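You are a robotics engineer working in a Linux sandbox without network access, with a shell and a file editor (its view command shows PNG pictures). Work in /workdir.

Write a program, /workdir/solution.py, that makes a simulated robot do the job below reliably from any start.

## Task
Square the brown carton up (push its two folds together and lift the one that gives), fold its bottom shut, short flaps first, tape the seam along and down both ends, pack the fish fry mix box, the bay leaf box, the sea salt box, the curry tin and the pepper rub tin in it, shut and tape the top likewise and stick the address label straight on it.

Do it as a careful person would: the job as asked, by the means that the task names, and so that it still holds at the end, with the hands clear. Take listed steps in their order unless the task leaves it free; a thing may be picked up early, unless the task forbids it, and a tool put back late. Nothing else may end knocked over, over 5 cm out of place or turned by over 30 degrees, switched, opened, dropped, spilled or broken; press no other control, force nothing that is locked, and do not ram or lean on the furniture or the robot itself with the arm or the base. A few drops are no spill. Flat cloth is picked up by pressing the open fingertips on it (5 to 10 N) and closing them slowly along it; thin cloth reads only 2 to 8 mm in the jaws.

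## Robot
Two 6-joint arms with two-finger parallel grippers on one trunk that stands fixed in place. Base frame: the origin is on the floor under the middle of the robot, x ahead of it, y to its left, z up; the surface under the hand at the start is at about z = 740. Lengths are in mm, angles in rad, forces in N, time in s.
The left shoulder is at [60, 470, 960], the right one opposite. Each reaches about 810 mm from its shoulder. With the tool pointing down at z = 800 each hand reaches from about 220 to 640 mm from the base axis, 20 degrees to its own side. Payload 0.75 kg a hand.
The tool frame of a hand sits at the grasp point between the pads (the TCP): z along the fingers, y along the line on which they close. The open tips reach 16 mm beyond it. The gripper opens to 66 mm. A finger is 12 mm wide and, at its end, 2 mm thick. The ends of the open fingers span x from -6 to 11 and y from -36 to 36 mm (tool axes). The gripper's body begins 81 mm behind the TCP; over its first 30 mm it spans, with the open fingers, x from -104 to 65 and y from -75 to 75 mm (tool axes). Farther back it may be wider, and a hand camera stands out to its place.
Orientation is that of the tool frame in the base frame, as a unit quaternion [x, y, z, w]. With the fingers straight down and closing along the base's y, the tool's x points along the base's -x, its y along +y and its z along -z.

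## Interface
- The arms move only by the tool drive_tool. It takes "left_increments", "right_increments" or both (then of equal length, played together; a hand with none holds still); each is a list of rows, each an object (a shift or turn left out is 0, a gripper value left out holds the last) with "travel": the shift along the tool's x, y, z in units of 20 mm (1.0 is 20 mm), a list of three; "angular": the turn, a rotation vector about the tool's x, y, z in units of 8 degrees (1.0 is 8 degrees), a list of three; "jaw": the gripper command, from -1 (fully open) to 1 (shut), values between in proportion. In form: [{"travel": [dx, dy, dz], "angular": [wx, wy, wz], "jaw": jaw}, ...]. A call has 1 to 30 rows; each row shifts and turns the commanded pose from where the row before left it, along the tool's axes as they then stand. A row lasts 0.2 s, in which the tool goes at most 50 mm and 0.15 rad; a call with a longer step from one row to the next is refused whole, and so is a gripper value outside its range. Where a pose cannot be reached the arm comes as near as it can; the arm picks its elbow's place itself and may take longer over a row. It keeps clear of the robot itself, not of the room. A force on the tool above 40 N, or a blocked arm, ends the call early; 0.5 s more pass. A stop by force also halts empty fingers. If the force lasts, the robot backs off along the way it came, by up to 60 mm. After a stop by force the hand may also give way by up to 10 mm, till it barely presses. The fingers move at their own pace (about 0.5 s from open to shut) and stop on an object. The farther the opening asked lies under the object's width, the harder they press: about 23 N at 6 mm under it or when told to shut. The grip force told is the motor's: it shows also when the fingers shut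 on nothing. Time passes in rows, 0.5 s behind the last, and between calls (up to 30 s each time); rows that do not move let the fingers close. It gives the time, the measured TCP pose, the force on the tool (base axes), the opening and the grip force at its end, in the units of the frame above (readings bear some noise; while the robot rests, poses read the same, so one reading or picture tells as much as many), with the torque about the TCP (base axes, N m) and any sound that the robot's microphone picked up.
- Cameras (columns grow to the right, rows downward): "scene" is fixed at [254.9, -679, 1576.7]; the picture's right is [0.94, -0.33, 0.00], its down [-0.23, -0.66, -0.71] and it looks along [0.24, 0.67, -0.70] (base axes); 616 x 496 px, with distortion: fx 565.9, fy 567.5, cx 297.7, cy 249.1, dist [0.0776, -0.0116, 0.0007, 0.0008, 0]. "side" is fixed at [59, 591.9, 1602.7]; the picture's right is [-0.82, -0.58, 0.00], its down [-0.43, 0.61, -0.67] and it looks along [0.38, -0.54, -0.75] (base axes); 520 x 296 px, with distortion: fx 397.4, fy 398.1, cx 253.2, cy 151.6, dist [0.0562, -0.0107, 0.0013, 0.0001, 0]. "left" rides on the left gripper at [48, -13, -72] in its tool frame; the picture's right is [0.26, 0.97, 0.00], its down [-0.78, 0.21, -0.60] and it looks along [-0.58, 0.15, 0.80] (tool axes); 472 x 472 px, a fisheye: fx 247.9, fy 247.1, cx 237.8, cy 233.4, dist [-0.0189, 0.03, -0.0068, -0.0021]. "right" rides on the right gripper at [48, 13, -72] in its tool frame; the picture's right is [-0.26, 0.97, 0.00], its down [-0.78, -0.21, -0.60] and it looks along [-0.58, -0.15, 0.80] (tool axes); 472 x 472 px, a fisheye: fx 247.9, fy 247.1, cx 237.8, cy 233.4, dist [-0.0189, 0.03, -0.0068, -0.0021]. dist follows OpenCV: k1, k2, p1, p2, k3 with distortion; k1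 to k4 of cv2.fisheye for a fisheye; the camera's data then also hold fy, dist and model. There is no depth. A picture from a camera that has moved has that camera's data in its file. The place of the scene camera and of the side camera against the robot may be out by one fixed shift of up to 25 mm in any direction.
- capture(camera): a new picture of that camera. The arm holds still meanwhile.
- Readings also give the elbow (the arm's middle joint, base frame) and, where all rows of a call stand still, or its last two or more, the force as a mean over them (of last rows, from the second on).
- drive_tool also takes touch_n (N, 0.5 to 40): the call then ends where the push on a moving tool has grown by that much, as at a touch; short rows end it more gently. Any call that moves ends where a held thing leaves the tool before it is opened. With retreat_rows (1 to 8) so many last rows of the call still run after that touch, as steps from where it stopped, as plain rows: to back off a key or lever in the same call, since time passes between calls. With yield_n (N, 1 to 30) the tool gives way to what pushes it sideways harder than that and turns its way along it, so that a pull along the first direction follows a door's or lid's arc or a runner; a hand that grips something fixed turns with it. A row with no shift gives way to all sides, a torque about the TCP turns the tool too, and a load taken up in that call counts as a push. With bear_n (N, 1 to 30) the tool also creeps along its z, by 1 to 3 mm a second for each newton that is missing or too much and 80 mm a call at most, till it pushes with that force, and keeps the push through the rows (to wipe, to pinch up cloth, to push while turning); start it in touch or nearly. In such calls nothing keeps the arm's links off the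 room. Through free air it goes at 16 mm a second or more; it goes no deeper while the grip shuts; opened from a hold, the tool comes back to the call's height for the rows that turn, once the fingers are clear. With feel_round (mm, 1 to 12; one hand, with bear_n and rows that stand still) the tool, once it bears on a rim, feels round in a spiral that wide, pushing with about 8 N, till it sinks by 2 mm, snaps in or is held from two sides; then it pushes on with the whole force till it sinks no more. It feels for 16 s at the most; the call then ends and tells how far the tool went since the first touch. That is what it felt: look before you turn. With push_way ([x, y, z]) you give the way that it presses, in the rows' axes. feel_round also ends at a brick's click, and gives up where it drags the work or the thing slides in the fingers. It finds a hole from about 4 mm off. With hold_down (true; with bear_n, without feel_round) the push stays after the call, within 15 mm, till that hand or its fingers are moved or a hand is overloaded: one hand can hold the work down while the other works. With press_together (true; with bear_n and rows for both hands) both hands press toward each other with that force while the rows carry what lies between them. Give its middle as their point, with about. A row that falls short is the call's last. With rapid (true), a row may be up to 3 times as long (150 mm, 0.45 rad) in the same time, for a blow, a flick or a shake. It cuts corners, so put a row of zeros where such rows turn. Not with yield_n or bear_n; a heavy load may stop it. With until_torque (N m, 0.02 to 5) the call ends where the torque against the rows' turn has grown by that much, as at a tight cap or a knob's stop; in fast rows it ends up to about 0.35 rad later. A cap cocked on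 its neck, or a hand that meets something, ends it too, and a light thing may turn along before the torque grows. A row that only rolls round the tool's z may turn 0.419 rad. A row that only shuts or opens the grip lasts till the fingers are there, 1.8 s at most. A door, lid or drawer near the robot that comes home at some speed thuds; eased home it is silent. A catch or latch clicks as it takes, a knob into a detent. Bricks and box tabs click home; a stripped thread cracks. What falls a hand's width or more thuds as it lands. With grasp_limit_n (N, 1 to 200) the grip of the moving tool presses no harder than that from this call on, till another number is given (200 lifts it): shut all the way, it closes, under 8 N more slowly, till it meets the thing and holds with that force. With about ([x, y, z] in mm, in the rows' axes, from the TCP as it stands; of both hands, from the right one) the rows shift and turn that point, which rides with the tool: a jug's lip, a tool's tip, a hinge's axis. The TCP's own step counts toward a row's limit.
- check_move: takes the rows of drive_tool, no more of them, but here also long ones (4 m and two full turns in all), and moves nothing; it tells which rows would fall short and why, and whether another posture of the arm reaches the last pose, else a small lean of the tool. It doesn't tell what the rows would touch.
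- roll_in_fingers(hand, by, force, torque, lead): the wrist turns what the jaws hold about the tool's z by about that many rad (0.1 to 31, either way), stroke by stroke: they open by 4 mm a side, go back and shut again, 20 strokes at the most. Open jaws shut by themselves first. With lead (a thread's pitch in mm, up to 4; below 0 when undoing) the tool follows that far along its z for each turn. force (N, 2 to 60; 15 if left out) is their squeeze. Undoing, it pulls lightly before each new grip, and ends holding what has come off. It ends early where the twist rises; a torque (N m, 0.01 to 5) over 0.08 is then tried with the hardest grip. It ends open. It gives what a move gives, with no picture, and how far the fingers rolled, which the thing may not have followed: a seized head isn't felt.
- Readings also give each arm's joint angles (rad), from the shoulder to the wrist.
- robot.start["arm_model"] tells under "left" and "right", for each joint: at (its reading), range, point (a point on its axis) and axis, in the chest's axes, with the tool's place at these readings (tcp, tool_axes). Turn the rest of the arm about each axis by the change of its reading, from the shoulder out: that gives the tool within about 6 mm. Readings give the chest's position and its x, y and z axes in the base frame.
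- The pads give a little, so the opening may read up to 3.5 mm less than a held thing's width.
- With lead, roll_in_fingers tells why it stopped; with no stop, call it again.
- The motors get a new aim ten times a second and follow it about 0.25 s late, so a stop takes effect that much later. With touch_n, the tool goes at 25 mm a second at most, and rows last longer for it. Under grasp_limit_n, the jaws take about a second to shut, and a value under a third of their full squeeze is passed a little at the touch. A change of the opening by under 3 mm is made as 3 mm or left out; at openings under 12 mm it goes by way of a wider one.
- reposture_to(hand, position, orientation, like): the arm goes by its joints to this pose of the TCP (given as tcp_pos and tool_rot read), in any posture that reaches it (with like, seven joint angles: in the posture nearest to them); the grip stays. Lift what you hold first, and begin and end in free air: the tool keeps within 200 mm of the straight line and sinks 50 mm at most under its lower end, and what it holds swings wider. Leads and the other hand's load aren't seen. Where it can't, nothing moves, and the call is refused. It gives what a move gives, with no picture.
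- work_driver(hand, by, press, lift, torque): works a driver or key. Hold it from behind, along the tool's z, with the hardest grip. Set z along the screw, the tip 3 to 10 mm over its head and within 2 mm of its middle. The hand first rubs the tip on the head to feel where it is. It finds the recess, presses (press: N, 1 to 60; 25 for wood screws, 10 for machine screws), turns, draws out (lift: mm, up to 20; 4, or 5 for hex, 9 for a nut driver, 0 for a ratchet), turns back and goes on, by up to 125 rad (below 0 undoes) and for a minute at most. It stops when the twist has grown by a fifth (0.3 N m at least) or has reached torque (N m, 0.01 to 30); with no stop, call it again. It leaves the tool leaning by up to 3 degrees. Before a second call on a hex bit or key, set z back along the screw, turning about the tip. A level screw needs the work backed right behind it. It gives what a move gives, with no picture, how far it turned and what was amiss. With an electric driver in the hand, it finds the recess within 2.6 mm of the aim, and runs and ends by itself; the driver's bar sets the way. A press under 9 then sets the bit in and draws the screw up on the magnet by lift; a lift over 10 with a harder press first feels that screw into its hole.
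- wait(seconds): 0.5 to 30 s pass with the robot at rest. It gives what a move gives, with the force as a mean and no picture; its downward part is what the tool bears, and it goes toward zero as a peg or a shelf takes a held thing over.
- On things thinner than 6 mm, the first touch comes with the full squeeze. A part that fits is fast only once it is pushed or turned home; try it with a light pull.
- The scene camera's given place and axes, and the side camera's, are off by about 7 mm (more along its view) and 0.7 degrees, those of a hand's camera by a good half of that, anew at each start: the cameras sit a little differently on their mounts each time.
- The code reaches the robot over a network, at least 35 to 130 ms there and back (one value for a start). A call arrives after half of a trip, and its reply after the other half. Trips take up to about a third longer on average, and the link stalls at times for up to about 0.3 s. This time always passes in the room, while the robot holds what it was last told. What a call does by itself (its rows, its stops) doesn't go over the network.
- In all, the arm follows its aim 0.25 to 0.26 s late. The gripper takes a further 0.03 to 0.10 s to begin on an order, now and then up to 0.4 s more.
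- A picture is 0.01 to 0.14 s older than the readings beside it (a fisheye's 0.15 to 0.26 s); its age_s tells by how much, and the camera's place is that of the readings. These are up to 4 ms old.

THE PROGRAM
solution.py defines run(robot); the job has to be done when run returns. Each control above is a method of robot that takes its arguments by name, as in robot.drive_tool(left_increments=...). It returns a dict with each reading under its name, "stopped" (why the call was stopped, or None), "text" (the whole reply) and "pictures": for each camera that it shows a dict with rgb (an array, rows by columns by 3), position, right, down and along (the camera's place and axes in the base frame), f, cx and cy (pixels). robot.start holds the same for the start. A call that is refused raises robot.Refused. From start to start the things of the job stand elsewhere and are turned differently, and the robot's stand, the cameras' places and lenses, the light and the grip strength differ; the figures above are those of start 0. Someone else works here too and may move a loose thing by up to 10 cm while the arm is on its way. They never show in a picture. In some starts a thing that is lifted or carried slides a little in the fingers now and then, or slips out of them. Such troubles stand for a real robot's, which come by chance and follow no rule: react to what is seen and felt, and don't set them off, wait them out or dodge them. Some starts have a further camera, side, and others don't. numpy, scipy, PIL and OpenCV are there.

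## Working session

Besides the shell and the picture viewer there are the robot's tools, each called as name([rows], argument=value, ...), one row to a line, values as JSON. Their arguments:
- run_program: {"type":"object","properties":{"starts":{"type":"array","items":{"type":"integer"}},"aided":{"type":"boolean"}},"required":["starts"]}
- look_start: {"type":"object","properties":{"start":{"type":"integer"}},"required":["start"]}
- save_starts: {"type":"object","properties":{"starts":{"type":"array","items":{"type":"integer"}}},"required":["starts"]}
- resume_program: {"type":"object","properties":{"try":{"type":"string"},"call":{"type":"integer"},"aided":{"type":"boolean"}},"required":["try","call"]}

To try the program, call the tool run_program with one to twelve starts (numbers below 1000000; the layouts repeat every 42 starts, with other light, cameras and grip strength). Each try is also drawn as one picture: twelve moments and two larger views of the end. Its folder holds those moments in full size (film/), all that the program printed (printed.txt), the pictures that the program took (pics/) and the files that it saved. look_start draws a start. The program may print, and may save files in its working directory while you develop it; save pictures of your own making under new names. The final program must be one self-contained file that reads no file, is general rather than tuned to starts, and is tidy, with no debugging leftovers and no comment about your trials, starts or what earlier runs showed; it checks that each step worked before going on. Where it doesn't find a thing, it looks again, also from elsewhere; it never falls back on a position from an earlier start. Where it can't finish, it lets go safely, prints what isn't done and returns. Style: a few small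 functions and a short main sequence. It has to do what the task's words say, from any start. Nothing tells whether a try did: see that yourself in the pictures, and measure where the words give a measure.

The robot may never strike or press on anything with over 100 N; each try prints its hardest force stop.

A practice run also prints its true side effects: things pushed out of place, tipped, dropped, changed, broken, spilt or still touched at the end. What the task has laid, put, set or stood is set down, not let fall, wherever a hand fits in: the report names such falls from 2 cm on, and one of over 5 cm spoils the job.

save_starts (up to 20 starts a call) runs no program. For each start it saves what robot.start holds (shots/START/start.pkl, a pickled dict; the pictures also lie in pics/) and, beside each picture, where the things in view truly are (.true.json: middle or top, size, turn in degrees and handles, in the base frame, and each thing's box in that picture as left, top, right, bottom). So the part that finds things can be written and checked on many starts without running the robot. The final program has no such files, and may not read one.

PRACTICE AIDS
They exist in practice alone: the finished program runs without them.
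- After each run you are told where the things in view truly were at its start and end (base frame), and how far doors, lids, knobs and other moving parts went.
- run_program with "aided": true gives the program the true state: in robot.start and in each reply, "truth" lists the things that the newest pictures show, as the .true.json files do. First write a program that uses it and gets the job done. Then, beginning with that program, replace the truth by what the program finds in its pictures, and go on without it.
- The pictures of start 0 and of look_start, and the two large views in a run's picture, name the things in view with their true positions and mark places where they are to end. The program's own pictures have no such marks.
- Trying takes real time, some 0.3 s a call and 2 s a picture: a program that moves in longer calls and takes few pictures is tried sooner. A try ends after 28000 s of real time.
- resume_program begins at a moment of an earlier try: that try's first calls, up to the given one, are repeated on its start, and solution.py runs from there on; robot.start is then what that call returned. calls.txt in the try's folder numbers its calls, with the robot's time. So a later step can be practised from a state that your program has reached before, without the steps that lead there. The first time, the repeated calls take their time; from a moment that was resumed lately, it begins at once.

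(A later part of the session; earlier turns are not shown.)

run_program(starts=[105,12,2,4,10,11], aided=true)

```text
start 105: the program ran to its end; ended at 568 s after 383 calls; force stops 0; side effects: none; picture: runs/104_start105/film.png
truly, at the start (base frame, mm): brown carton middle [371.0, -119.0, 742.0], turned -105.0 degrees; fish fry mix box middle [335.0, 260.0, 772.0], turned 79.0 degrees; brown carton inside top [328.0, -108.0, 828.0], turned -105.0 degrees; bay leaf box middle [420.0, 187.0, 767.0], turned 79.0 degrees; sea salt box middle [537.0, 264.0, 769.0], turned 79.0 degrees; curry tin middle [445.0, 289.0, 772.0], turned 76.0 degrees; pepper rub tin middle [511.0, 162.0, 772.0], turned 76.0 degrees; address label middle [575.0, -504.0, 815.0], turned -94.0 degrees; seasoning board middle [427.0, 237.0, 746.0], turned 76.0 degrees; brown carton back wall middle [327.0, -283.0, 752.0], turned to 178.0 degrees (shut 90.0, open 0.0); brown carton left wall middle [380.0, -85.0, 749.0], turned to 2.0 degrees (shut 90.0, open 0.0); brown carton back top flap middle [418.0, -308.0, 752.0], turned to 0.0 degrees (shut 90.0, open 0.0); brown carton front top flap middle [462.0, -143.0, 742.0], turned to 0.0 degrees (shut 90.0, open 0.0); brown carton left top flap middle [467.0, -108.0, 749.0], turned to 0.0 degrees (shut 90.0, open 0.0); brown carton right wall middle [318.0, -317.0, 745.0], turned to 2.0 degrees (shut 90.0, open 0.0); brown carton back bottom flap middle [237.0, -259.0, 752.0], turned to 0.0 degrees (shut 90.0, open 0.0)
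truly, at the end (base frame, mm): brown carton middle [346.0, -178.0, 876.0], turned -41.0 degrees; fish fry mix box middle [335.0, 260.0, 772.0], turned 79.0 degrees; brown carton inside top [404.0, -113.0, 921.0], turned -41.0 degrees; bay leaf box middle [420.0, 187.0, 767.0], turned 79.0 degrees; sea salt box middle [537.0, 264.0, 769.0], turned 79.0 degrees; curry tin middle [445.0, 289.0, 772.0], turned 76.0 degrees; pepper rub tin middle [511.0, 162.0, 772.0], turned 76.0 degrees; address label middle [575.0, -504.0, 815.0], turned -94.0 degrees; brown carton back bottom flap middle [433.0, -81.0, 927.0], turned to 90.2 degrees (shut 90.0, open 0.0); brown carton left bottom flap middle [345.0, -61.0, 923.0], turned to 90.0 degrees (shut 90.0, open 0.0); brown carton back wall middle [461.0, -48.0, 876.0], turned to 90.2 degrees (shut 90.0, open 0.0); brown carton front bottom flap middle [375.0, -146.0, 927.0], turned to 90.1 degrees (shut 90.0, open 0.0); brown carton left wall middle [312.0, -33.0, 876.0], turned to 89.8 degrees (shut 90.0, open 0.0); red tape gun middle [366.0, -633.0, 767.0], turned -41.0 degrees; brown carton right bottom flap middle [463.0, -165.0, 923.0], turned to 90.0 degrees (shut 90.0, open 0.0); brown carton right wall middle [495.0, -194.0, 876.0], turned to 89.8 degrees (shut 90.0, open 0.0)
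truly, parts that move: brown carton back wall turns from 90 (shut) to 0 (open) degrees: 178 at the start, 45.2 to 178 on the way, 90.2 at the end; brown carton left wall turns from 90 (shut) to 0 (open) degrees: 2 at the start, 2 to 134.8 on the way, 89.8 at the end; brown carton back top flap turns from 90 (shut) to 0 (open) degrees: 0 at the start, -0.9 to 17 on the way, 5.8 at the end; brown carton front top flap turns from 90 (shut) to 0 (open) degrees: 0 at the start, -3.9 to 0 on the way, -1.4 at the end; brown carton left top flap turns from 90 (shut) to 0 (open) degrees: 0 at the start, 0 to 0 on the way, -0 at the end; brown carton right wall turns from 90 (shut) to 0 (open) degrees: 2 at the start, 2 to 134.8 on the way, 89.8 at the end; brown carton back bottom flap turns from 90 (shut) to 0 (open) degrees: 0 at the start, 0 to 90.3 on the way, 90.2 at the end; brown carton right bottom flap turns from 90 (shut) to 0 (open) degrees: -0 at the start, -0.4 to 90 on the way, 90 at the end

start 12: the program ran to its end; ended at 1217 s after 813 calls; force stops 0; side effects: none; picture: runs/104_start12/film.png
truly, at the start (base frame, mm): brown carton middle [295.0, 97.0, 742.0], turned -66.0 degrees; fish fry mix box middle [358.0, 442.0, 772.0], turned 98.0 degrees; brown carton inside top [255.0, 79.0, 828.0], turned -66.0 degrees; bay leaf box middle [462.0, 401.0, 767.0], turned 98.0 degrees; sea salt box middle [547.0, 512.0, 769.0], turned 98.0 degrees; curry tin middle [453.0, 506.0, 772.0], turned 95.0 degrees; pepper rub tin middle [557.0, 408.0, 772.0], turned 95.0 degrees; address label middle [603.0, -293.0, 815.0], turned -76.0 degrees; brown carton back wall middle [365.0, -57.0, 752.0], turned to 178.0 degrees (shut 90.0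, open 0.0); brown carton back bottom flap middle [279.0, -96.0, 752.0], turned to 0.0 degrees (shut 90.0, open 0.0); brown carton front bottom flap middle [210.0, 59.0, 742.0], turned to 0.0 degrees (shut 90.0, open 0.0); brown carton left wall middle [281.0, 129.0, 749.0], turned to 2.0 degrees (shut 90.0, open 0.0); brown carton left bottom flap middle [199.0, 93.0, 749.0], turned to 0.0 degrees (shut 90.0, open 0.0); brown carton right wall middle [379.0, -90.0, 745.0], turned to 2.0 degrees (shut 90.0, open 0.0); brown carton back top flap middle [450.0, -19.0, 752.0], turned to 0.0 degrees (shut 90.0, open 0.0); brown carton front top flap middle [381.0, 136.0, 742.0], turned to 0.0 degrees (shut 90.0, open 0.0)
truly, at the end (base frame, mm): brown carton middle [427.0, 77.0, 792.0], turned -40.0 degrees; fish fry mix box middle [388.0, -50.0, 767.0], turned -43.0 degrees; brown carton inside top [371.0, 11.0, 748.0], turned -40.0 degrees; bay leaf box middle [356.0, 84.0, 762.0], turned 136.0 degrees; sea salt box middle [308.0, 21.0, 765.0], turned -38.0 degrees; curry tin middle [408.0, 38.0, 765.0], turned 176.0 degrees; pepper rub tin middle [453.0, -9.0, 767.0], turned -4.0 degrees; address label middle [336.0, -19.0, 845.0], turned 51.0 degrees; brown carton left top flap middle [310.0, 61.0, 839.0], turned to 89.9 degrees (shut 90.0, open 0.0); brown carton left wall middle [277.0, 90.0, 792.0], turned to 90.5 degrees (shut 90.0, open 0.0); brown carton back top flap middle [342.0, -22.0, 843.0], turned to 90.1 degrees (shut 90.0, open 0.0); brown carton front top flap middle [399.0, 44.0, 843.0], turned to 90.2 degrees (shut 90.0, open 0.0); brown carton back wall middle [314.0, -55.0, 792.0], turned to 89.5 degrees (shut 90.0, open 0.0); brown carton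 right top flap middle [431.0, -39.0, 839.0], turned to 89.9 degrees (shut 90.0, open 0.0); brown carton left bottom flap middle [310.0, 61.0, 745.0], turned to 89.7 degrees (shut 90.0, open 0.0); red tape gun middle [360.0, -254.0, 769.0], turned -13.0 degrees
truly, parts that move: brown carton back wall turns from 90 (shut) to 0 (open) degrees: 178 at the start, 51.4 to 178 on the way, 89.5 at the end; brown carton back bottom flap turns from 90 (shut) to 0 (open) degrees: 0 at the start, -19.8 to 90.3 on the way, 90 at the end; brown carton front bottom flap turns from 90 (shut) to 0 (open) degrees: 0 at the start, -6.2 to 90.3 on the way, 90 at the end; brown carton left wall turns from 90 (shut) to 0 (open) degrees: 2 at the start, 2 to 128.7 on the way, 90.5 at the end; brown carton left bottom flap turns from 90 (shut) to 0 (open) degrees: 0 at the start, -5 to 90.2 on the way, 89.7 at the end; brown carton right wall turns from 90 (shut) to 0 (open) degrees: 2 at the start, 2 to 128.7 on the way, 90.5 at the end; brown carton back top flap turns from 90 (shut) to 0 (open) degrees: 0 at the start, -0.4 to 90.3 on the way, 90.1 at the end; brown carton front top flap turns from 90 (shut) to 0 (open) degrees: 0 at the start, -5.5 to 90.3 on the way, 90.2 at the end

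start 2: the program ran to its end; ended at 1066 s after 692 calls; force stops 0; side effects: none; picture: runs/104_start2/film.png
truly, at the start (base frame, mm): brown carton middle [353.0, -15.0, 742.0], turned -93.0 degrees; fish fry mix box middle [380.0, 366.0, 772.0], turned 103.0 degrees; brown carton inside top [308.0, -12.0, 828.0], turned -93.0 degrees; bay leaf box middle [487.0, 334.0, 767.0], turned 103.0 degrees; sea salt box middle [563.0, 451.0, 769.0], turned 103.0 degrees; curry tin middle [469.0, 437.0, 772.0], turned 100.0 degrees; pepper rub tin middle [581.0, 348.0, 772.0], turned 100.0 degrees; address label middle [698.0, -396.0, 815.0], turned -73.0 degrees; brown carton left bottom flap middle [265.0, 26.0, 749.0], turned to 0.0 degrees (shut 90.0, open 0.0); brown carton front bottom flap middle [259.0, -9.0, 742.0], turned to 0.0 degrees (shut 90.0, open 0.0); brown carton left wall middle [355.0, 20.0, 749.0], turned to 2.0 degrees (shut 90.0, open 0.0); brown carton back bottom flap middle [249.0, -179.0, 752.0], turned to 0.0 degrees (shut 90.0, open 0.0); brown carton left top flap middle [445.0, 15.0, 749.0], turned to 0.0 degrees (shut 90.0, open 0.0); brown carton back wall middle [343.0, -184.0, 752.0], turned to 178.0 degrees (shut 90.0, open 0.0); brown carton front top flap middle [447.0, -20.0, 742.0], turned to 0.0 degrees (shut 90.0, open 0.0); seasoning board middle [473.0, 382.0, 746.0], turned 100.0 degrees
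truly, at the end (base frame, mm): brown carton middle [448.0, -41.0, 792.0], turned -42.0 degrees; fish fry mix box middle [408.0, -166.0, 767.0], turned -44.0 degrees; brown carton inside top [390.0, -106.0, 748.0], turned -42.0 degrees; bay leaf box middle [375.0, -35.0, 762.0], turned 137.0 degrees; sea salt box middle [323.0, -90.0, 765.0], turned -41.0 degrees; curry tin middle [433.0, -79.0, 765.0], turned 178.0 degrees; pepper rub tin middle [477.0, -127.0, 767.0], turned 13.0 degrees; address label middle [353.0, -138.0, 845.0], turned 50.0 degrees; brown carton left top flap middle [333.0, -54.0, 839.0], turned to 89.9 degrees (shut 90.0, open 0.0); brown carton left wall middle [300.0, -26.0, 792.0], turned to 89.1 degrees (shut 90.0, open 0.0); brown carton back top flap middle [363.0, -140.0, 843.0], turned to 90.0 degrees (shut 90.0, open 0.0); brown carton front top flap middle [419.0, -74.0, 843.0], turned to 90.2 degrees (shut 90.0, open 0.0); brown carton back wall middle [334.0, -173.0, 792.0], turned to 90.9 degrees (shut 90.0, open 0.0); brown carton right top flap middle [449.0, -160.0, 839.0], turned to 89.9 degrees (shut 90.0, open 0.0); brown carton left bottom flap middle [333.0, -54.0, 745.0], turned to 89.7 degrees (shut 90.0, open 0.0); brown carton back bottom flap middle [363.0, -140.0, 742.0], turned to 90.0 degrees (shut 90.0, open 0.0)
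truly, parts that move: brown carton left bottom flap turns from 90 (shut) to 0 (open) degrees: 0 at the start, -4.5 to 90 on the way, 89.7 at the end; brown carton front bottom flap turns from 90 (shut) to 0 (open) degrees: 0 at the start, 0 to 90.3 on the way, 90 at the end; brown carton left wall turns from 90 (shut) to 0 (open) degrees: 2 at the start, 2 to 135 on the way, 89.1 at the end; brown carton back bottom flap turns from 90 (shut) to 0 (open) degrees: 0 at the start, 0 to 90.3 on the way, 90 at the end; brown carton left top flap turns from 90 (shut) to 0 (open) degrees: 0 at the start, 0 to 90 on the way, 89.9 at the end; brown carton back wall turns from 90 (shut) to 0 (open) degrees: 178 at the start, 45 to 178 on the way, 90.9 at the end; brown carton front top flap turns from 90 (shut) to 0 (open) degrees: 0 at the start, -4.6 to 90.3 on the way, 90.2 at the end; brown carton right wall turns from 90 (shut) to 0 (open) degrees: 2 at the start, 2 to 135 on the way, 89.1 at the end

start 4: the program ran to its end; ended at 1058 s after 688 calls; force stops 0; side effects: none; picture: runs/104_start4/film.png
truly, at the start (base frame, mm): brown carton middle [445.0, 55.0, 742.0], turned -90.0 degrees; fish fry mix box middle [417.0, 334.0, 772.0], turned -177.0 degrees; brown carton inside top [400.0, 55.0, 828.0], turned -90.0 degrees; bay leaf box middle [467.0, 434.0, 767.0], turned -177.0 degrees; sea salt box middle [364.0, 529.0, 769.0], turned -177.0 degrees; curry tin middle [362.0, 434.0, 772.0], turned -180.0 degrees; pepper rub tin middle [469.0, 529.0, 772.0], turned -180.0 degrees; address label middle [689.0, -330.0, 815.0], turned -90.0 degrees; seasoning board middle [417.0, 429.0, 746.0], turned -180.0 degrees; brown carton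 front bottom flap middle [351.0, 55.0, 742.0], turned to 0.0 degrees (shut 90.0, open 0.0); brown carton left bottom flap middle [355.0, 90.0, 749.0], turned to 0.0 degrees (shut 90.0, open 0.0); brown carton back bottom flap middle [351.0, -115.0, 752.0], turned to 0.0 degrees (shut 90.0, open 0.0); brown carton left wall middle [445.0, 90.0, 749.0], turned to 2.0 degrees (shut 90.0, open 0.0); brown carton back wall middle [445.0, -115.0, 752.0], turned to 178.0 degrees (shut 90.0, open 0.0); brown carton left top flap middle [535.0, 90.0, 749.0], turned to 0.0 degrees (shut 90.0, open 0.0); brown carton front top flap middle [539.0, 55.0, 742.0], turned to 0.0 degrees (shut 90.0, open 0.0)
truly, at the end (base frame, mm): brown carton middle [456.0, -31.0, 792.0], turned -41.0 degrees; fish fry mix box middle [413.0, -145.0, 767.0], turned 142.0 degrees; brown carton inside top [399.0, -97.0, 748.0], turned -41.0 degrees; bay leaf box middle [379.0, -22.0, 762.0], turned 139.0 degrees; sea salt box middle [330.0, -77.0, 765.0], turned 141.0 degrees; curry tin middle [439.0, -65.0, 763.0], turned -108.0 degrees; pepper rub tin middle [480.0, -111.0, 767.0], turned -139.0 degrees; address label middle [364.0, -128.0, 845.0], turned 50.0 degrees; brown carton left top flap middle [340.0, -45.0, 839.0], turned to 89.9 degrees (shut 90.0, open 0.0); brown carton left wall middle [307.0, -17.0, 792.0], turned to 89.8 degrees (shut 90.0, open 0.0); brown carton back top flap middle [370.0, -130.0, 843.0], turned to 90.0 degrees (shut 90.0, open 0.0); brown carton front top flap middle [428.0, -64.0, 843.0], turned to 90.2 degrees (shut 90.0, open 0.0); brown carton back wall middle [342.0, -162.0, 792.0], turned to 90.2 degrees (shut 90.0, open 0.0); brown carton right top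 flap middle [458.0, -148.0, 839.0], turned to 89.9 degrees (shut 90.0, open 0.0); brown carton left bottom flap middle [340.0, -45.0, 745.0], turned to 89.7 degrees (shut 90.0, open 0.0); brown carton back bottom flap middle [370.0, -130.0, 742.0], turned to 90.0 degrees (shut 90.0, open 0.0)
truly, parts that move: brown carton front bottom flap turns from 90 (shut) to 0 (open) degrees: 0 at the start, 0 to 90.3 on the way, 90 at the end; brown carton left bottom flap turns from 90 (shut) to 0 (open) degrees: 0 at the start, -4.5 to 90 on the way, 89.7 at the end; brown carton back bottom flap turns from 90 (shut) to 0 (open) degrees: 0 at the start, 0 to 90.3 on the way, 90 at the end; brown carton left wall turns from 90 (shut) to 0 (open) degrees: 2 at the start, 2 to 135 on the way, 89.8 at the end; brown carton back wall turns from 90 (shut) to 0 (open) degrees: 178 at the start, 45 to 178 on the way, 90.2 at the end; brown carton left top flap turns from 90 (shut) to 0 (open) degrees: 0 at the start, -0.1 to 90 on the way, 89.9 at the end; brown carton front top flap turns from 90 (shut) to 0 (open) degrees: 0 at the start, -3.7 to 90.3 on the way, 90.2 at the end; brown carton right bottom flap turns from 90 (shut) to 0 (open) degrees: -0 at the start, -0 to 90 on the way, 89.7 at the end

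start 10: the program ran to its end; ended at 980 s after 643 calls; force stops 0; side effects: none; picture: runs/104_start10/film.png
truly, at the start (base frame, mm): brown carton middle [495.0, 55.0, 742.0], turned -90.0 degrees; fish fry mix box middle [601.0, 400.0, 772.0], turned -75.0 degrees; brown carton inside top [450.0, 55.0, 828.0], turned -90.0 degrees; bay leaf box middle [493.0, 429.0, 767.0], turned -75.0 degrees; sea salt box middle [421.0, 309.0, 769.0], turned -75.0 degrees; curry tin middle [514.0, 326.0, 772.0], turned -78.0 degrees; pepper rub tin middle [399.0, 412.0, 772.0], turned -78.0 degrees; address label middle [739.0, -330.0, 815.0], turned -90.0 degrees; brown carton back bottom flap middle [401.0, -115.0, 752.0], turned to 0.0 degrees (shut 90.0, open 0.0); brown carton front bottom flap middle [401.0, 55.0, 742.0], turned to 0.0 degrees (shut 90.0, open 0.0); brown carton back wall middle [495.0, -115.0, 752.0], turned to 178.0 degrees (shut 90.0, open 0.0); brown carton left bottom flap middle [405.0, 90.0, 749.0], turned to 0.0 degrees (shut 90.0, open 0.0); brown carton left wall middle [495.0, 90.0, 749.0], turned to 2.0 degrees (shut 90.0, open 0.0); brown carton back top flap middle [589.0, -115.0, 752.0], turned to 0.0 degrees (shut 90.0, open 0.0); seasoning board middle [508.0, 381.0, 746.0], turned -78.0 degrees; brown carton front top flap middle [589.0, 55.0, 742.0], turned to 0.0 degrees (shut 90.0, open 0.0)
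truly, at the end (base frame, mm): brown carton middle [452.0, -33.0, 792.0], turned -41.0 degrees; fish fry mix box middle [412.0, -159.0, 767.0], turned -40.0 degrees; brown carton inside top [395.0, -99.0, 748.0], turned -41.0 degrees; bay leaf box middle [374.0, -27.0, 762.0], turned 137.0 degrees; sea salt box middle [328.0, -86.0, 765.0], turned -39.0 degrees; curry tin middle [481.0, -118.0, 767.0], turned -50.0 degrees; pepper rub tin middle [434.0, -72.0, 765.0], turned 127.0 degrees; address label middle [363.0, -128.0, 845.0], turned 49.0 degrees; brown carton left top flap middle [337.0, -48.0, 839.0], turned to 89.9 degrees (shut 90.0, open 0.0); brown carton left wall middle [304.0, -20.0, 792.0], turned to 89.1 degrees (shut 90.0, open 0.0); brown carton back top flap middle [368.0, -134.0, 843.0], turned to 90.1 degrees (shut 90.0, open 0.0); brown carton front top flap middle [423.0, -66.0, 843.0], turned to 90.2 degrees (shut 90.0, open 0.0); brown carton back wall middle [340.0, -167.0, 792.0], turned to 90.9 degrees (shut 90.0, open 0.0); brown carton right top flap middle [455.0, -152.0, 839.0], turned to 89.9 degrees (shut 90.0, open 0.0); brown carton left bottom flap middle [337.0, -48.0, 745.0], turned to 89.7 degrees (shut 90.0, open 0.0); brown carton back bottom flap middle [368.0, -134.0, 742.0], turned to 90.0 degrees (shut 90.0, open 0.0)
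truly, parts that move: brown carton back bottom flap turns from 90 (shut) to 0 (open) degrees: 0 at the start, 0 to 90.3 on the way, 90 at the end; brown carton front bottom flap turns from 90 (shut) to 0 (open) degrees: 0 at the start, 0 to 90.3 on the way, 90 at the end; brown carton back wall turns from 90 (shut) to 0 (open) degrees: 178 at the start, 45 to 178 on the way, 90.9 at the end; brown carton left bottom flap turns from 90 (shut) to 0 (open) degrees: 0 at the start, -0.1 to 90 on the way, 89.7 at the end; brown carton left wall turns from 90 (shut) to 0 (open) degrees: 2 at the start, 2 to 135 on the way, 89.1 at the end; brown carton back top flap turns from 90 (shut) to 0 (open) degrees: 0 at the start, -0.7 to 90.3 on the way, 90.1 at the end; brown carton front top flap turns from 90 (shut) to 0 (open) degrees: 0 at the start, -3.2 to 90.3 on the way, 90.2 at the end; brown carton left top flap turns from 90 (shut) to 0 (open) degrees: 0 at the start, 0 to 90 on the way, 89.9 at the end

start 11: the program ran to its end; ended at 1651 s after 1104 calls; force stops 0; side effects: none; picture: runs/104_start11/film.png
truly, at the start (base frame, mm): brown carton middle [387.0, 24.0, 742.0], turned -77.0 degrees; fish fry mix box middle [451.0, 304.0, 772.0], turned 151.0 degrees; brown carton inside top [344.0, 14.0, 828.0], turned -77.0 degrees; bay leaf box middle [547.0, 362.0, 767.0], turned 151.0 degrees; sea salt box middle [511.0, 497.0, 769.0], turned 151.0 degrees; curry tin middle [458.0, 418.0, 772.0], turned 148.0 degrees; pepper rub tin middle [599.0, 441.0, 772.0], turned 148.0 degrees; address label middle [725.0, -333.0, 815.0], turned -82.0 degrees; brown carton left wall middle [379.0, 59.0, 749.0], turned to 2.0 degrees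 (shut 90.0, open 0.0); brown carton left bottom flap middle [292.0, 38.0, 749.0], turned to 0.0 degrees (shut 90.0, open 0.0); brown carton front bottom flap middle [296.0, 3.0, 742.0], turned to 0.0 degrees (shut 90.0, open 0.0); brown carton left top flap middle [467.0, 79.0, 749.0], turned to 0.0 degrees (shut 90.0, open 0.0); brown carton front top flap middle [478.0, 46.0, 742.0], turned to 0.0 degrees (shut 90.0, open 0.0); brown carton back wall middle [426.0, -141.0, 752.0], turned to 178.0 degrees (shut 90.0, open 0.0); brown carton back bottom flap middle [334.0, -162.0, 752.0], turned to 0.0 degrees (shut 90.0, open 0.0); brown carton back top flap middle [517.0, -120.0, 752.0], turned to 0.0 degrees (shut 90.0, open 0.0)
truly, at the end (base frame, mm): brown carton middle [443.0, -34.0, 792.0], turned -37.0 degrees; fish fry mix box middle [409.0, -160.0, 767.0], turned 141.0 degrees; brown carton inside top [390.0, -104.0, 748.0], turned -37.0 degrees; bay leaf box middle [369.0, -30.0, 762.0], turned 141.0 degrees; sea salt box middle [323.0, -92.0, 765.0], turned 145.0 degrees; curry tin middle [430.0, -70.0, 765.0], turned 6.0 degrees; pepper rub tin middle [475.0, -111.0, 767.0], turned 66.0 degrees; address label middle [358.0, -138.0, 845.0], turned 54.0 degrees; brown carton left top flap middle [328.0, -56.0, 839.0], turned to 89.9 degrees (shut 90.0, open 0.0); brown carton left wall middle [293.0, -31.0, 792.0], turned to 89.7 degrees (shut 90.0, open 0.0); brown carton front top flap middle [417.0, -69.0, 843.0], turned to 90.2 degrees (shut 90.0, open 0.0); brown carton back top flap middle [364.0, -139.0, 843.0], turned to 90.0 degrees (shut 90.0, open 0.0); brown carton back wall middle [338.0, -173.0, 792.0], turned to 90.3 degrees (shut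 90.0, open 0.0); brown carton right top flap middle [453.0, -151.0, 839.0], turned to 89.9 degrees (shut 90.0, open 0.0); brown carton left bottom flap middle [328.0, -56.0, 745.0], turned to 89.7 degrees (shut 90.0, open 0.0); red tape gun middle [438.0, -349.0, 769.0], turned 13.0 degrees
truly, parts that move: brown carton left wall turns from 90 (shut) to 0 (open) degrees: 2 at the start, 2 to 135 on the way, 89.7 at the end; brown carton left bottom flap turns from 90 (shut) to 0 (open) degrees: 0 at the start, -3.2 to 90 on the way, 89.7 at the end; brown carton front bottom flap turns from 90 (shut) to 0 (open) degrees: 0 at the start, -0.2 to 90.3 on the way, 90 at the end; brown carton left top flap turns from 90 (shut) to 0 (open) degrees: 0 at the start, 0 to 90 on the way, 89.9 at the end; brown carton front top flap turns from 90 (shut) to 0 (open) degrees: 0 at the start, -4.5 to 90.3 on the way, 90.2 at the end; brown carton back wall turns from 90 (shut) to 0 (open) degrees: 178 at the start, 45 to 178 on the way, 90.3 at the end; brown carton back bottom flap turns from 90 (shut) to 0 (open) degrees: 0 at the start, 0 to 90.3 on the way, 90 at the end; brown carton back top flap turns from 90 (shut) to 0 (open) degrees: 0 at the start, -0.3 to 90.3 on the way, 90 at the end
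```

```bash
cd /workdir; cat > tools/brief.sh <<'E'
#!/bin/bash
# brief.sh run : troubles per start
for d in /workdir/runs/$1*; do echo "## ${d##*/}"; grep -h "silent\|Trouble\|Not done\|heard: .*snap, \|thud\|! in\|! sight\|STOPPED\|Error" $d/out.txt | grep -v "silent 0 False 16 -6" | sed 's/ C \[.*//' | cut -c1-130; done
E
chmod +x tools/brief.sh; tools/brief.sh 104; python3 tools/walls.py 104; python3 tools/crack.py 104
```

```text
## 104_start10
   silent 0 False 16 -16.0
## 104_start105
   silent 2 False 15 -36.0
Trouble in taping the bottom: a pose is out of reach
320 ! in tape>lay_gun
Trouble in taping the bottom: the tape gun is not found
336 ! in tape>place_gun>find
Trouble in taping the bottom: the tape gun is not found
350 ! in tape>place_gun>find
Trouble in taping the bottom: the tape gun is not found
364 ! in tape>place_gun>find
Trouble in taping the bottom: the tape gun is not found
378 ! in tape>place_gun>find
## 104_start11
   silent 1 False 15 -16.0
Trouble in taping the top: the tape does not stick
666 ! in tape>tape_seam>along_wall
Trouble in taping the top: the right arm cannot reach [190. 136. 989.]
762 ! in tape>tape_seam>go>as_read>joints
Trouble in taping the top: the right arm cannot reach [202. 152. 997.]
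891 ! in tape>tape_seam>go>as_read>joints
   silent 0 False 16 -16.0
## 104_start12
Trouble in folding the short bottom flaps: the box has been moved
148 ! in crease>place_box>carry_box>reach_box>check_still>check_still
Trouble in folding the short bottom flaps: the box has been moved
161 ! in crease>place_box>carry_box>reach_box>check_still>check_still
Trouble in folding the short bottom flaps: the box has been moved
174 ! in crease>place_box>carry_box>reach_box>check_still>check_still
  [249] STOPPED stopped in row 11 (right hand): the held thing left the tool; the commanded
   silent 0 False 16 -16.0
## 104_start2
   silent 0 False 17 -16.0
   silent 0 False 16 -26.0
## 104_start4
   silent 0 False 16 -16.0
Trouble in packing item 4: the fish fry mix box is not where it was seen
396 ! in pack_next>pick>close_in>seen_near
   silent 0 False 16 -16.0
104/10  160 B  17> 15/ 16 #1  |  44> 39/ 40 #1  |  45> 34/ 36 #1  |  17>  9/ 13 #1 
104/10  494 T  26> 15/ 16 #1  |  47> 47/ 50 #1  |  48> 37/ 36 #1  |  25> 20/ 22 #1 
104/105 169 B  18> 13/  9 #1  |  49> 48/ 47 #1  |  38> 41/ 34 #1  |  25> 13/  9 #1 
104/11  173 B  13> 19/ 10 #3  |  50> 52/ 43 #3  |  54> 47/ 55 #2  |  28> 10/ 19 #2 
104/11  548 T  26> 26/ 23 #5  |  32> 25/ 28 #1  |  43> 36/ 40 #1 
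104/11  691 T  27> 16/  7 #2  |  52> 43/ 44 #5  |  43> 36/ 32 #3 
104/11  791 T  28> 18/  6 #3  |  44> 38/ 33 #3  |  44> 45/ 45 #4 
104/11  928 T  24> 16/  9 #2  |  40> 37/ 31 #3  |  42> 45/ 42 #3  |  25> 19/ 17 #1 
104/12  293 B  14> 15/ 17 #2  |  43> 37/ 41 #1  |  38> 35/ 33 #1  |  24> 15/ 16 #1 
104/12  633 T  27> 16/ 14 #2  |  49> 41/ 43 #1  |  45> 36/ 35 #1  |  23> 14/ 15 #1 
104/2   164 B  17> 12/ 10 #1  |  40> 42/ 29 #3  |  44> 45/ 35 #1  |  41> 21/ 26 #1 
104/2   530 T  26> 15/  5 #2  |  47> 43/ 31 #3  |  39> 34/ 31 #2  |  29> 21/ 22 #1 
104/4   171 B  16> 15/ 10 #2  |  42> 38/ 38 #1  |  45> 37/ 32 #2  |  21> 13/  8 #1 
104/4   530 T  25> 15/  8 #2  |  48> 40/ 36 #2  |  43> 33/ 32 #1  |  21> 12/ 11 #1 
104/10   84 yaw -90 (498   56) b-10 | z 2.4 11.5 s409 F 25 22 lw 3 t0 | z 2.3 21.2 s409 F 12 19 lw 6 t0 | z 2.5 25.1 s408 F  5 12 lw 7 t0
104/105  89 yaw-105 (374 -121) b -9 | z 3.1 11.5 s410 F 28 20 lw 2 t0 | z 2.1 31.0 s410 F  7 17 lw 9 t0 | z 1.2 37.6 s409 F  2 16 lw11 t0
104/11   93 yaw -77 (389   27) b -8 | z 4.6 12.3 s411 F 27 19 lw 2 t0 | z 3.9 25.2 s410 F 11 18 lw 6 t0 | z 4.1 28.4 s410 F  2 11 lw 7 t0
104/12   89 yaw -66 (296  100) b-11 | z 5.9 12.5 s409 F 23 19 lw 2 t0 | z 5.4 27.3 s408 F 11 17 lw 7 t0 | z 9.9 32.6 s407 F 19  8 lw11 t1
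104/2    88 yaw -94 (354  -14) b -7 | z 4.6 10.9 s412 F 28 22 lw 2 t0 | z 3.4 27.4 s411 F 13 20 lw 8 t0 | z 3.5 30.3 s411 F  4 12 lw 9 t0
104/4    91 yaw -90 (448   57) b-11 | z 2.9 11.7 s407 F 24 19 lw 2 t0 | z 2.9 25.5 s407 F 13 15 lw 7 t0 | z 3.1 26.9 s406 F  5  8 lw 8 t0
```

```bash
cd /workdir && python3 tools/tape.py 104_start105 186 322 | awk '{$1=$1};1' | cut -c1-120 | sed 's/\[ /[/g' | awk 'NR%1==0' | head -110
```

```text
187 bel [-131 15 13] true [-140 16 9] pitch 108 roll -1 yaw 4 F [-9 -6 -6] sl 0.86 rip
188 bel [-137 18 19] true [-143 14 16] pitch 109 roll -3 yaw 4 F [7 8 -7] sl 0.88
189 bel [-142 15 45] true [-144 13 44] pitch 109 roll -3 yaw 4 F [-4 -6 -1] sl 0.93
191 bel [-137 13 48] true [-141 19 46] pitch 109 roll -1 yaw 4 F [3 9 -9] sl 0.86
192 bel [-129 11 50] true [-141 16 44] pitch 107 roll -1 yaw 4 F [1 8 -7] sl 0.86
193 bel [-120 10 51] true [-140 15 41] pitch 105 roll -1 yaw 3 F [1 8 -8] sl 0.86
194 bel [-115 7 53] true [-139 14 40] pitch 105 roll -0 yaw 3 F [-6 3 -5] sl 0.86
195 bel [-146 1 49] true [-149 1 45] pitch 109 roll -2 yaw 4 F [-2 -4 0] sl 0.76
197 bel [-136 -1 48] true [-140 9 47] pitch 109 roll 1 yaw 4 F [3 10 -10] sl 0.71 rip
198 bel [-140 -2 46] true [-140 6 48] pitch 111 roll 1 yaw 3 F [9 10 -9] sl 0.66
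199 bel [-143 1 68] true [-141 8 71] pitch 102 roll 2 yaw 3 F [-1 0 -9] sl 0.63
200 bel [-108 -3 74] true [-103 4 76] pitch 92 roll 2 yaw 4 F [-5 -13 2] sl 0.84
202 bel [-112 -1 64] true [-108 8 69] pitch 91 roll 3 yaw 4 F [5 11 -12] sl 0.83
203 bel [-113 -2 63] true [-111 7 67] pitch 90 roll 3 yaw 4 F [2 4 -2] sl 0.83
204 bel [-113 -3 62] true [-108 6 67] pitch 91 roll 3 yaw 4 F [-1 -1 2] sl 0.83 rip
205 bel [-96 -9 61] true [-87 5 67] pitch 92 roll 5 yaw 4 F [-3 -4 4] sl 0.83 rip
206 bel [-72 -13 61] true [-65 2 67] pitch 92 roll 5 yaw 4 F [-4 -10 7] sl 0.85 rip
207 bel [-51 -14 61] true [-44 -1 67] pitch 92 roll 5 yaw 4 F [-4 -10 6] sl 0.85 rip
208 bel [-32 -15 61] true [-23 -3 67] pitch 92 roll 5 yaw 4 F [-3 -9 6] sl 0.84
209 bel [-32 -16 61] true [-25 -2 67] pitch 92 roll 5 yaw 4 F [-2 -8 9] sl 0.84
210 bel [-33 -16 60] true [-25 -2 67] pitch 92 roll 5 yaw 5 F [-3 -6 10] sl 0.83 rip
211 bel [-28 -13 74] true [-19 -1 81] pitch 92 roll 5 yaw 4 F [0 0 -9] sl 0.85
212 bel [-28 -13 75] true [-24 6 81] pitch 92 roll 5 yaw 2 F [-1 0 -9] sl 0.85
213 bel [-28 -14 76] true [-24 6 82] pitch 92 roll 5 yaw 2 F [-1 -1 -8] sl 0.85
214 bel [-28 -14 77] true [-22 3 83] pitch 92 roll 5 yaw 2 F [-2 -2 -8] sl 0.85
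215 bel [-12 -15 61] true [-6 3 67] pitch 92 roll 5 yaw 2 F [-2 -3 2] sl 0.82
216 bel [-12 -16 61] true [-6 3 67] pitch 92 roll 5 yaw 2 F [-3 -5 7] sl 0.82
217 bel [-12 -16 60] true [-6 3 67] pitch 92 roll 5 yaw 3 F [-2 -2 10] sl 0.82
218 bel [-8 -18 78] true [-2 0 84] pitch 92 roll 5 yaw 3 F [-2 -14 2] sl 0.86
220 bel [-11 -27 63] true [-11 -16 67] pitch 91 roll 2 yaw 2 F [0 -10 5] sl 0.72
221 bel [-12 -28 63] true [-11 -17 67] pitch 91 roll 2 yaw 2 F [-1 -9 8] sl 0.71
222 bel [-12 -27 63] true [-12 -18 67] pitch 91 roll 1 yaw 1 F [-1 0 3] sl 0.72
223 bel [-13 -27 63] true [-11 -17 67] pitch 91 roll 2 yaw 1 F [1 1 7] sl 0.71
224 bel [-17 -35 81] true [-16 -27 84] pitch 90 roll 1 yaw 2 F [-1 -7 0] sl 0.78
226 bel [-14 -28 63] true [-15 -20 67] pitch 90 roll 1 yaw 2 F [-3 -10 6] sl 0.71
227 bel [-14 -26 63] true [-16 -19 67] pitch 90 roll 0 yaw 2 F [-2 1 1] sl 0.71
228 bel [-14 -27 63] true [-16 -19 67] pitch 90 roll 0 yaw 2 F [1 1 6] sl 0.70
229 bel [-14 -27 63] true [-16 -19 67] pitch 90 roll 0 yaw 2 F [-1 -1 10] sl 0.70
230 bel [-10 -4 70] true [-13 0 74] pitch 90 roll 0 yaw 1 F [-1 -13 1] sl 0.74
232 bel [-11 1 63] true [-12 8 67] pitch 90 roll 1 yaw 2 F [-1 -6 1] sl 0.76
233 bel [-11 1 63] true [-14 10 66] pitch 89 roll 2 yaw 2 F [-1 -4 2] sl 0.76
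234 bel [-11 2 63] true [-14 10 66] pitch 89 roll 2 yaw 1 F [-1 -2 3] sl 0.76
235 bel [-11 2 63] true [-13 8 67] pitch 90 roll 1 yaw 2 F [0 3 3] sl 0.76
236 bel [4 -15 63] true [3 1 68] pitch 89 roll 4 yaw 2 F [-1 1 2] sl 0.78 rip
237 bel [25 -17 63] true [25 -2 68] pitch 89 roll 4 yaw 3 F [-1 5 0] sl 0.78 rip
238 bel [45 -18 63] true [45 1 68] pitch 90 roll 5 yaw 3 F [-2 3 1] sl 0.78 rip
239 bel [44 -18 63] true [43 0 67] pitch 88 roll 5 yaw 5 F [-9 6 0] sl 0.79
240 bel [43 -18 63] true [43 0 67] pitch 88 roll 5 yaw 5 F [-7 3 8] sl 0.79
241 bel [43 -20 63] true [43 0 68] pitch 88 roll 5 yaw 5 F [-7 9 7] sl 0.79
242 bel [75 -23 79] true [75 1 84] pitch 89 roll 5 yaw 3 F [2 -11 4] sl 0.83 rip
244 bel [73 -30 64] true [75 -4 68] pitch 89 roll 3 yaw 2 F [3 -4 6] sl 0.66
245 bel [74 -32 63] true [73 -4 66] pitch 89 roll 3 yaw 2 F [1 1 5] sl 0.65
246 bel [74 -32 63] true [73 -5 66] pitch 89 roll 3 yaw 2 F [1 3 5] sl 0.65
247 bel [74 -32 63] true [74 -4 67] pitch 89 roll 3 yaw 2 F [1 1 11] sl 0.65
248 bel [69 -44 82] true [68 11 90] pitch 89 roll 11 yaw 4 F [1 -6 6] sl 0.70
250 bel [65 -58 60] true [70 14 67] pitch 89 roll 11 yaw 4 F [0 0 7] sl 0.31
251 bel [66 -59 59] true [70 15 67] pitch 89 roll 11 yaw 4 F [0 2 7] sl 0.30
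252 bel [66 -59 59] true [70 15 66] pitch 89 roll 11 yaw 4 F [-1 5 9] sl 0.30
253 bel [66 -59 58] true [73 17 67] pitch 90 roll 12 yaw 4 F [-2 8 10] sl 0.30
254 bel [67 -39 63] true [73 27 73] pitch 90 roll 13 yaw 5 F [-1 -11 -1] sl 0.33
256 bel [72 -39 64] true [77 0 67] pitch 90 roll 5 yaw 3 F [1 -6 5] sl 0.01 rip
257 bel [82 -29 64] true [89 8 66] pitch 90 roll 4 yaw 3 F [0 -7 6] sl 0.02
258 bel [83 -28 64] true [88 7 66] pitch 90 roll 3 yaw 3 F [-1 -3 7] sl 0.02
259 bel [83 -28 64] true [90 8 67] pitch 90 roll 4 yaw 3 F [-1 -1 12] sl 0.02
260 bel [88 -25 73] true [94 1 74] pitch 90 roll 1 yaw 3 F [0 -7 1] sl 0.06
262 bel [89 -13 65] true [93 10 66] pitch 90 roll 0 yaw 2 F [1 -9 3] sl 0.06
263 bel [89 -14 65] true [95 11 66] pitch 90 roll 1 yaw 3 F [0 -5 5] sl 0.07
264 bel [90 -12 65] true [95 12 66] pitch 90 roll 1 yaw 2 F [-1 -1 6] sl 0.07
265 bel [89 -13 65] true [95 12 66] pitch 90 roll 1 yaw 2 F [0 3 8] sl 0.06
266 bel [91 -22 86] true [97 -2 87] pitch 90 roll -1 yaw 2 F [2 0 -1] sl 0.10
268 bel [94 -8 63] true [102 25 66] pitch 91 roll 2 yaw 3 F [2 -6 5] sl 0.12
269 bel [94 -7 63] true [102 26 66] pitch 91 roll 2 yaw 3 F [-1 -4 6] sl 0.13
270 bel [94 -6 63] true [102 25 66] pitch 91 roll 2 yaw 2 F [1 0 8] sl 0.13
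271 bel [94 -6 63] true [103 26 66] pitch 92 roll 3 yaw 2 F [1 -1 10] sl 0.13
272 bel [92 18 68] true [100 47 71] pitch 91 roll 3 yaw 3 F [1 -7 0] sl 0.17
274 bel [89 0 65] true [95 31 67] pitch 90 roll 3 yaw 3 F [-1 7 1] sl 0.15
275 bel [89 -1 65] true [94 31 67] pitch 89 roll 3 yaw 2 F [-1 5 3] sl 0.15
276 bel [89 -2 65] true [94 29 67] pitch 89 roll 3 yaw 3 F [0 5 5] sl 0.15
277 bel [88 -3 65] true [94 29 67] pitch 90 roll 4 yaw 3 F [-1 3 7] sl 0.16
278 bel [99 -16 63] true [105 33 68] pitch 89 roll 9 yaw 4 F [-4 4 4] sl 0.19
279 bel [100 -17 63] true [105 34 68] pitch 88 roll 9 yaw 4 F [-3 3 7] sl 0.19
280 bel [100 -18 62] true [104 34 68] pitch 88 roll 10 yaw 4 F [-1 4 11] sl 0.19
281 bel [106 -18 74] true [110 28 78] pitch 89 roll 8 yaw 4 F [1 -9 -1] sl 0.22
283 bel [107 -12 64] true [110 35 68] pitch 89 roll 9 yaw 4 F [0 -8 3] sl 0.21
284 bel [108 -10 64] true [111 34 68] pitch 88 roll 8 yaw 4 F [0 -4 3] sl 0.21
285 bel [109 -10 64] true [111 34 68] pitch 88 roll 8 yaw 4 F [1 -3 7] sl 0.21
286 bel [109 -10 64] true [112 37 68] pitch 89 roll 9 yaw 4 F [-1 2 8] sl 0.21
287 bel [111 -19 86] true [114 25 89] pitch 88 roll 7 yaw 4 F [1 -1 1] sl 0.25
289 bel [114 -34 62] true [121 5 64] pitch 90 roll 5 yaw 3 F [0 0 5] sl 0.05 rip
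290 bel [113 -24 63] true [120 5 64] pitch 90 roll 3 yaw 2 F [0 -3 -6] sl 0.07
291 bel [147 -26 58] true [153 3 55] pitch 34 roll 1 yaw 4 F [-9 8 -4] sl 0.76
292 bel [148 -29 42] true [153 1 39] pitch 34 roll 0 yaw 5 F [2 -1 0] sl 0.73
294 bel [126 -13 29] true [137 25 23] pitch 33 roll 2 yaw 7 F [9 -10 -6] sl 0.76
295 bel [126 -12 29] true [137 23 23] pitch 33 roll 2 yaw 7 F [9 -8 -7] sl 0.76
296 bel [123 -12 32] true [138 24 22] pitch 34 roll 2 yaw 7 F [10 -5 -5] sl 0.76
297 bel [120 -12 36] true [136 24 23] pitch 34 roll 2 yaw 7 F [5 2 -5] sl 0.76
298 bel [153 -23 38] true [172 12 23] pitch 39 roll 1 yaw 6 F [0 0 -1] sl 0.74
300 bel [126 -35 41] true [137 0 34] pitch 34 roll 2 yaw 6 F [10 -5 -8] sl 0.74 rip
301 bel [128 -38 49] true [139 -1 41] pitch 35 roll 2 yaw 7 F [-7 6 -6] sl 0.74
302 bel [131 -41 33] true [143 -4 25] pitch 36 roll 1 yaw 7 F [1 -1 -1] sl 0.71
304 bel [132 -37 25] true [138 -2 22] pitch 33 roll 1 yaw 6 F [10 -3 -1] sl 0.71
305 bel [131 -37 26] true [138 -2 22] pitch 33 roll 1 yaw 6 F [10 -3 -2] sl 0.71
306 bel [128 -38 30] true [137 -3 22] pitch 34 roll 1 yaw 6 F [10 -2 -1] sl 0.71
307 bel [125 -38 33] true [138 -3 21] pitch 34 roll 1 yaw 6 F [9 2 -1] sl 0.71
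308 bel [138 -48 25] true [152 -10 14] pitch 37 roll 2 yaw 7 F [0 0 0] sl 0.67
310 bel [132 -42 13] true [137 -10 9] pitch 34 roll 2 yaw 5 F [13 -10 -10] sl 0.69 rip
311 bel [132 -43 21] true [139 -11 16] pitch 34 roll 1 yaw 5 F [-6 5 -6] sl 0.69
312 bel [159 -42 8] true [165 -9 4] pitch 42 roll 3 yaw 5 F [1 0 -10] sl 0.72
313 bel [180 -47 42] true [187 -16 40] pitch 68 roll 3 yaw 4 F [8 -10 -4] sl 0.55
314 bel [186 -42 72] true [188 -16 71] pitch 77 roll 2 yaw 2 F [1 0 -9] sl 0.45
```

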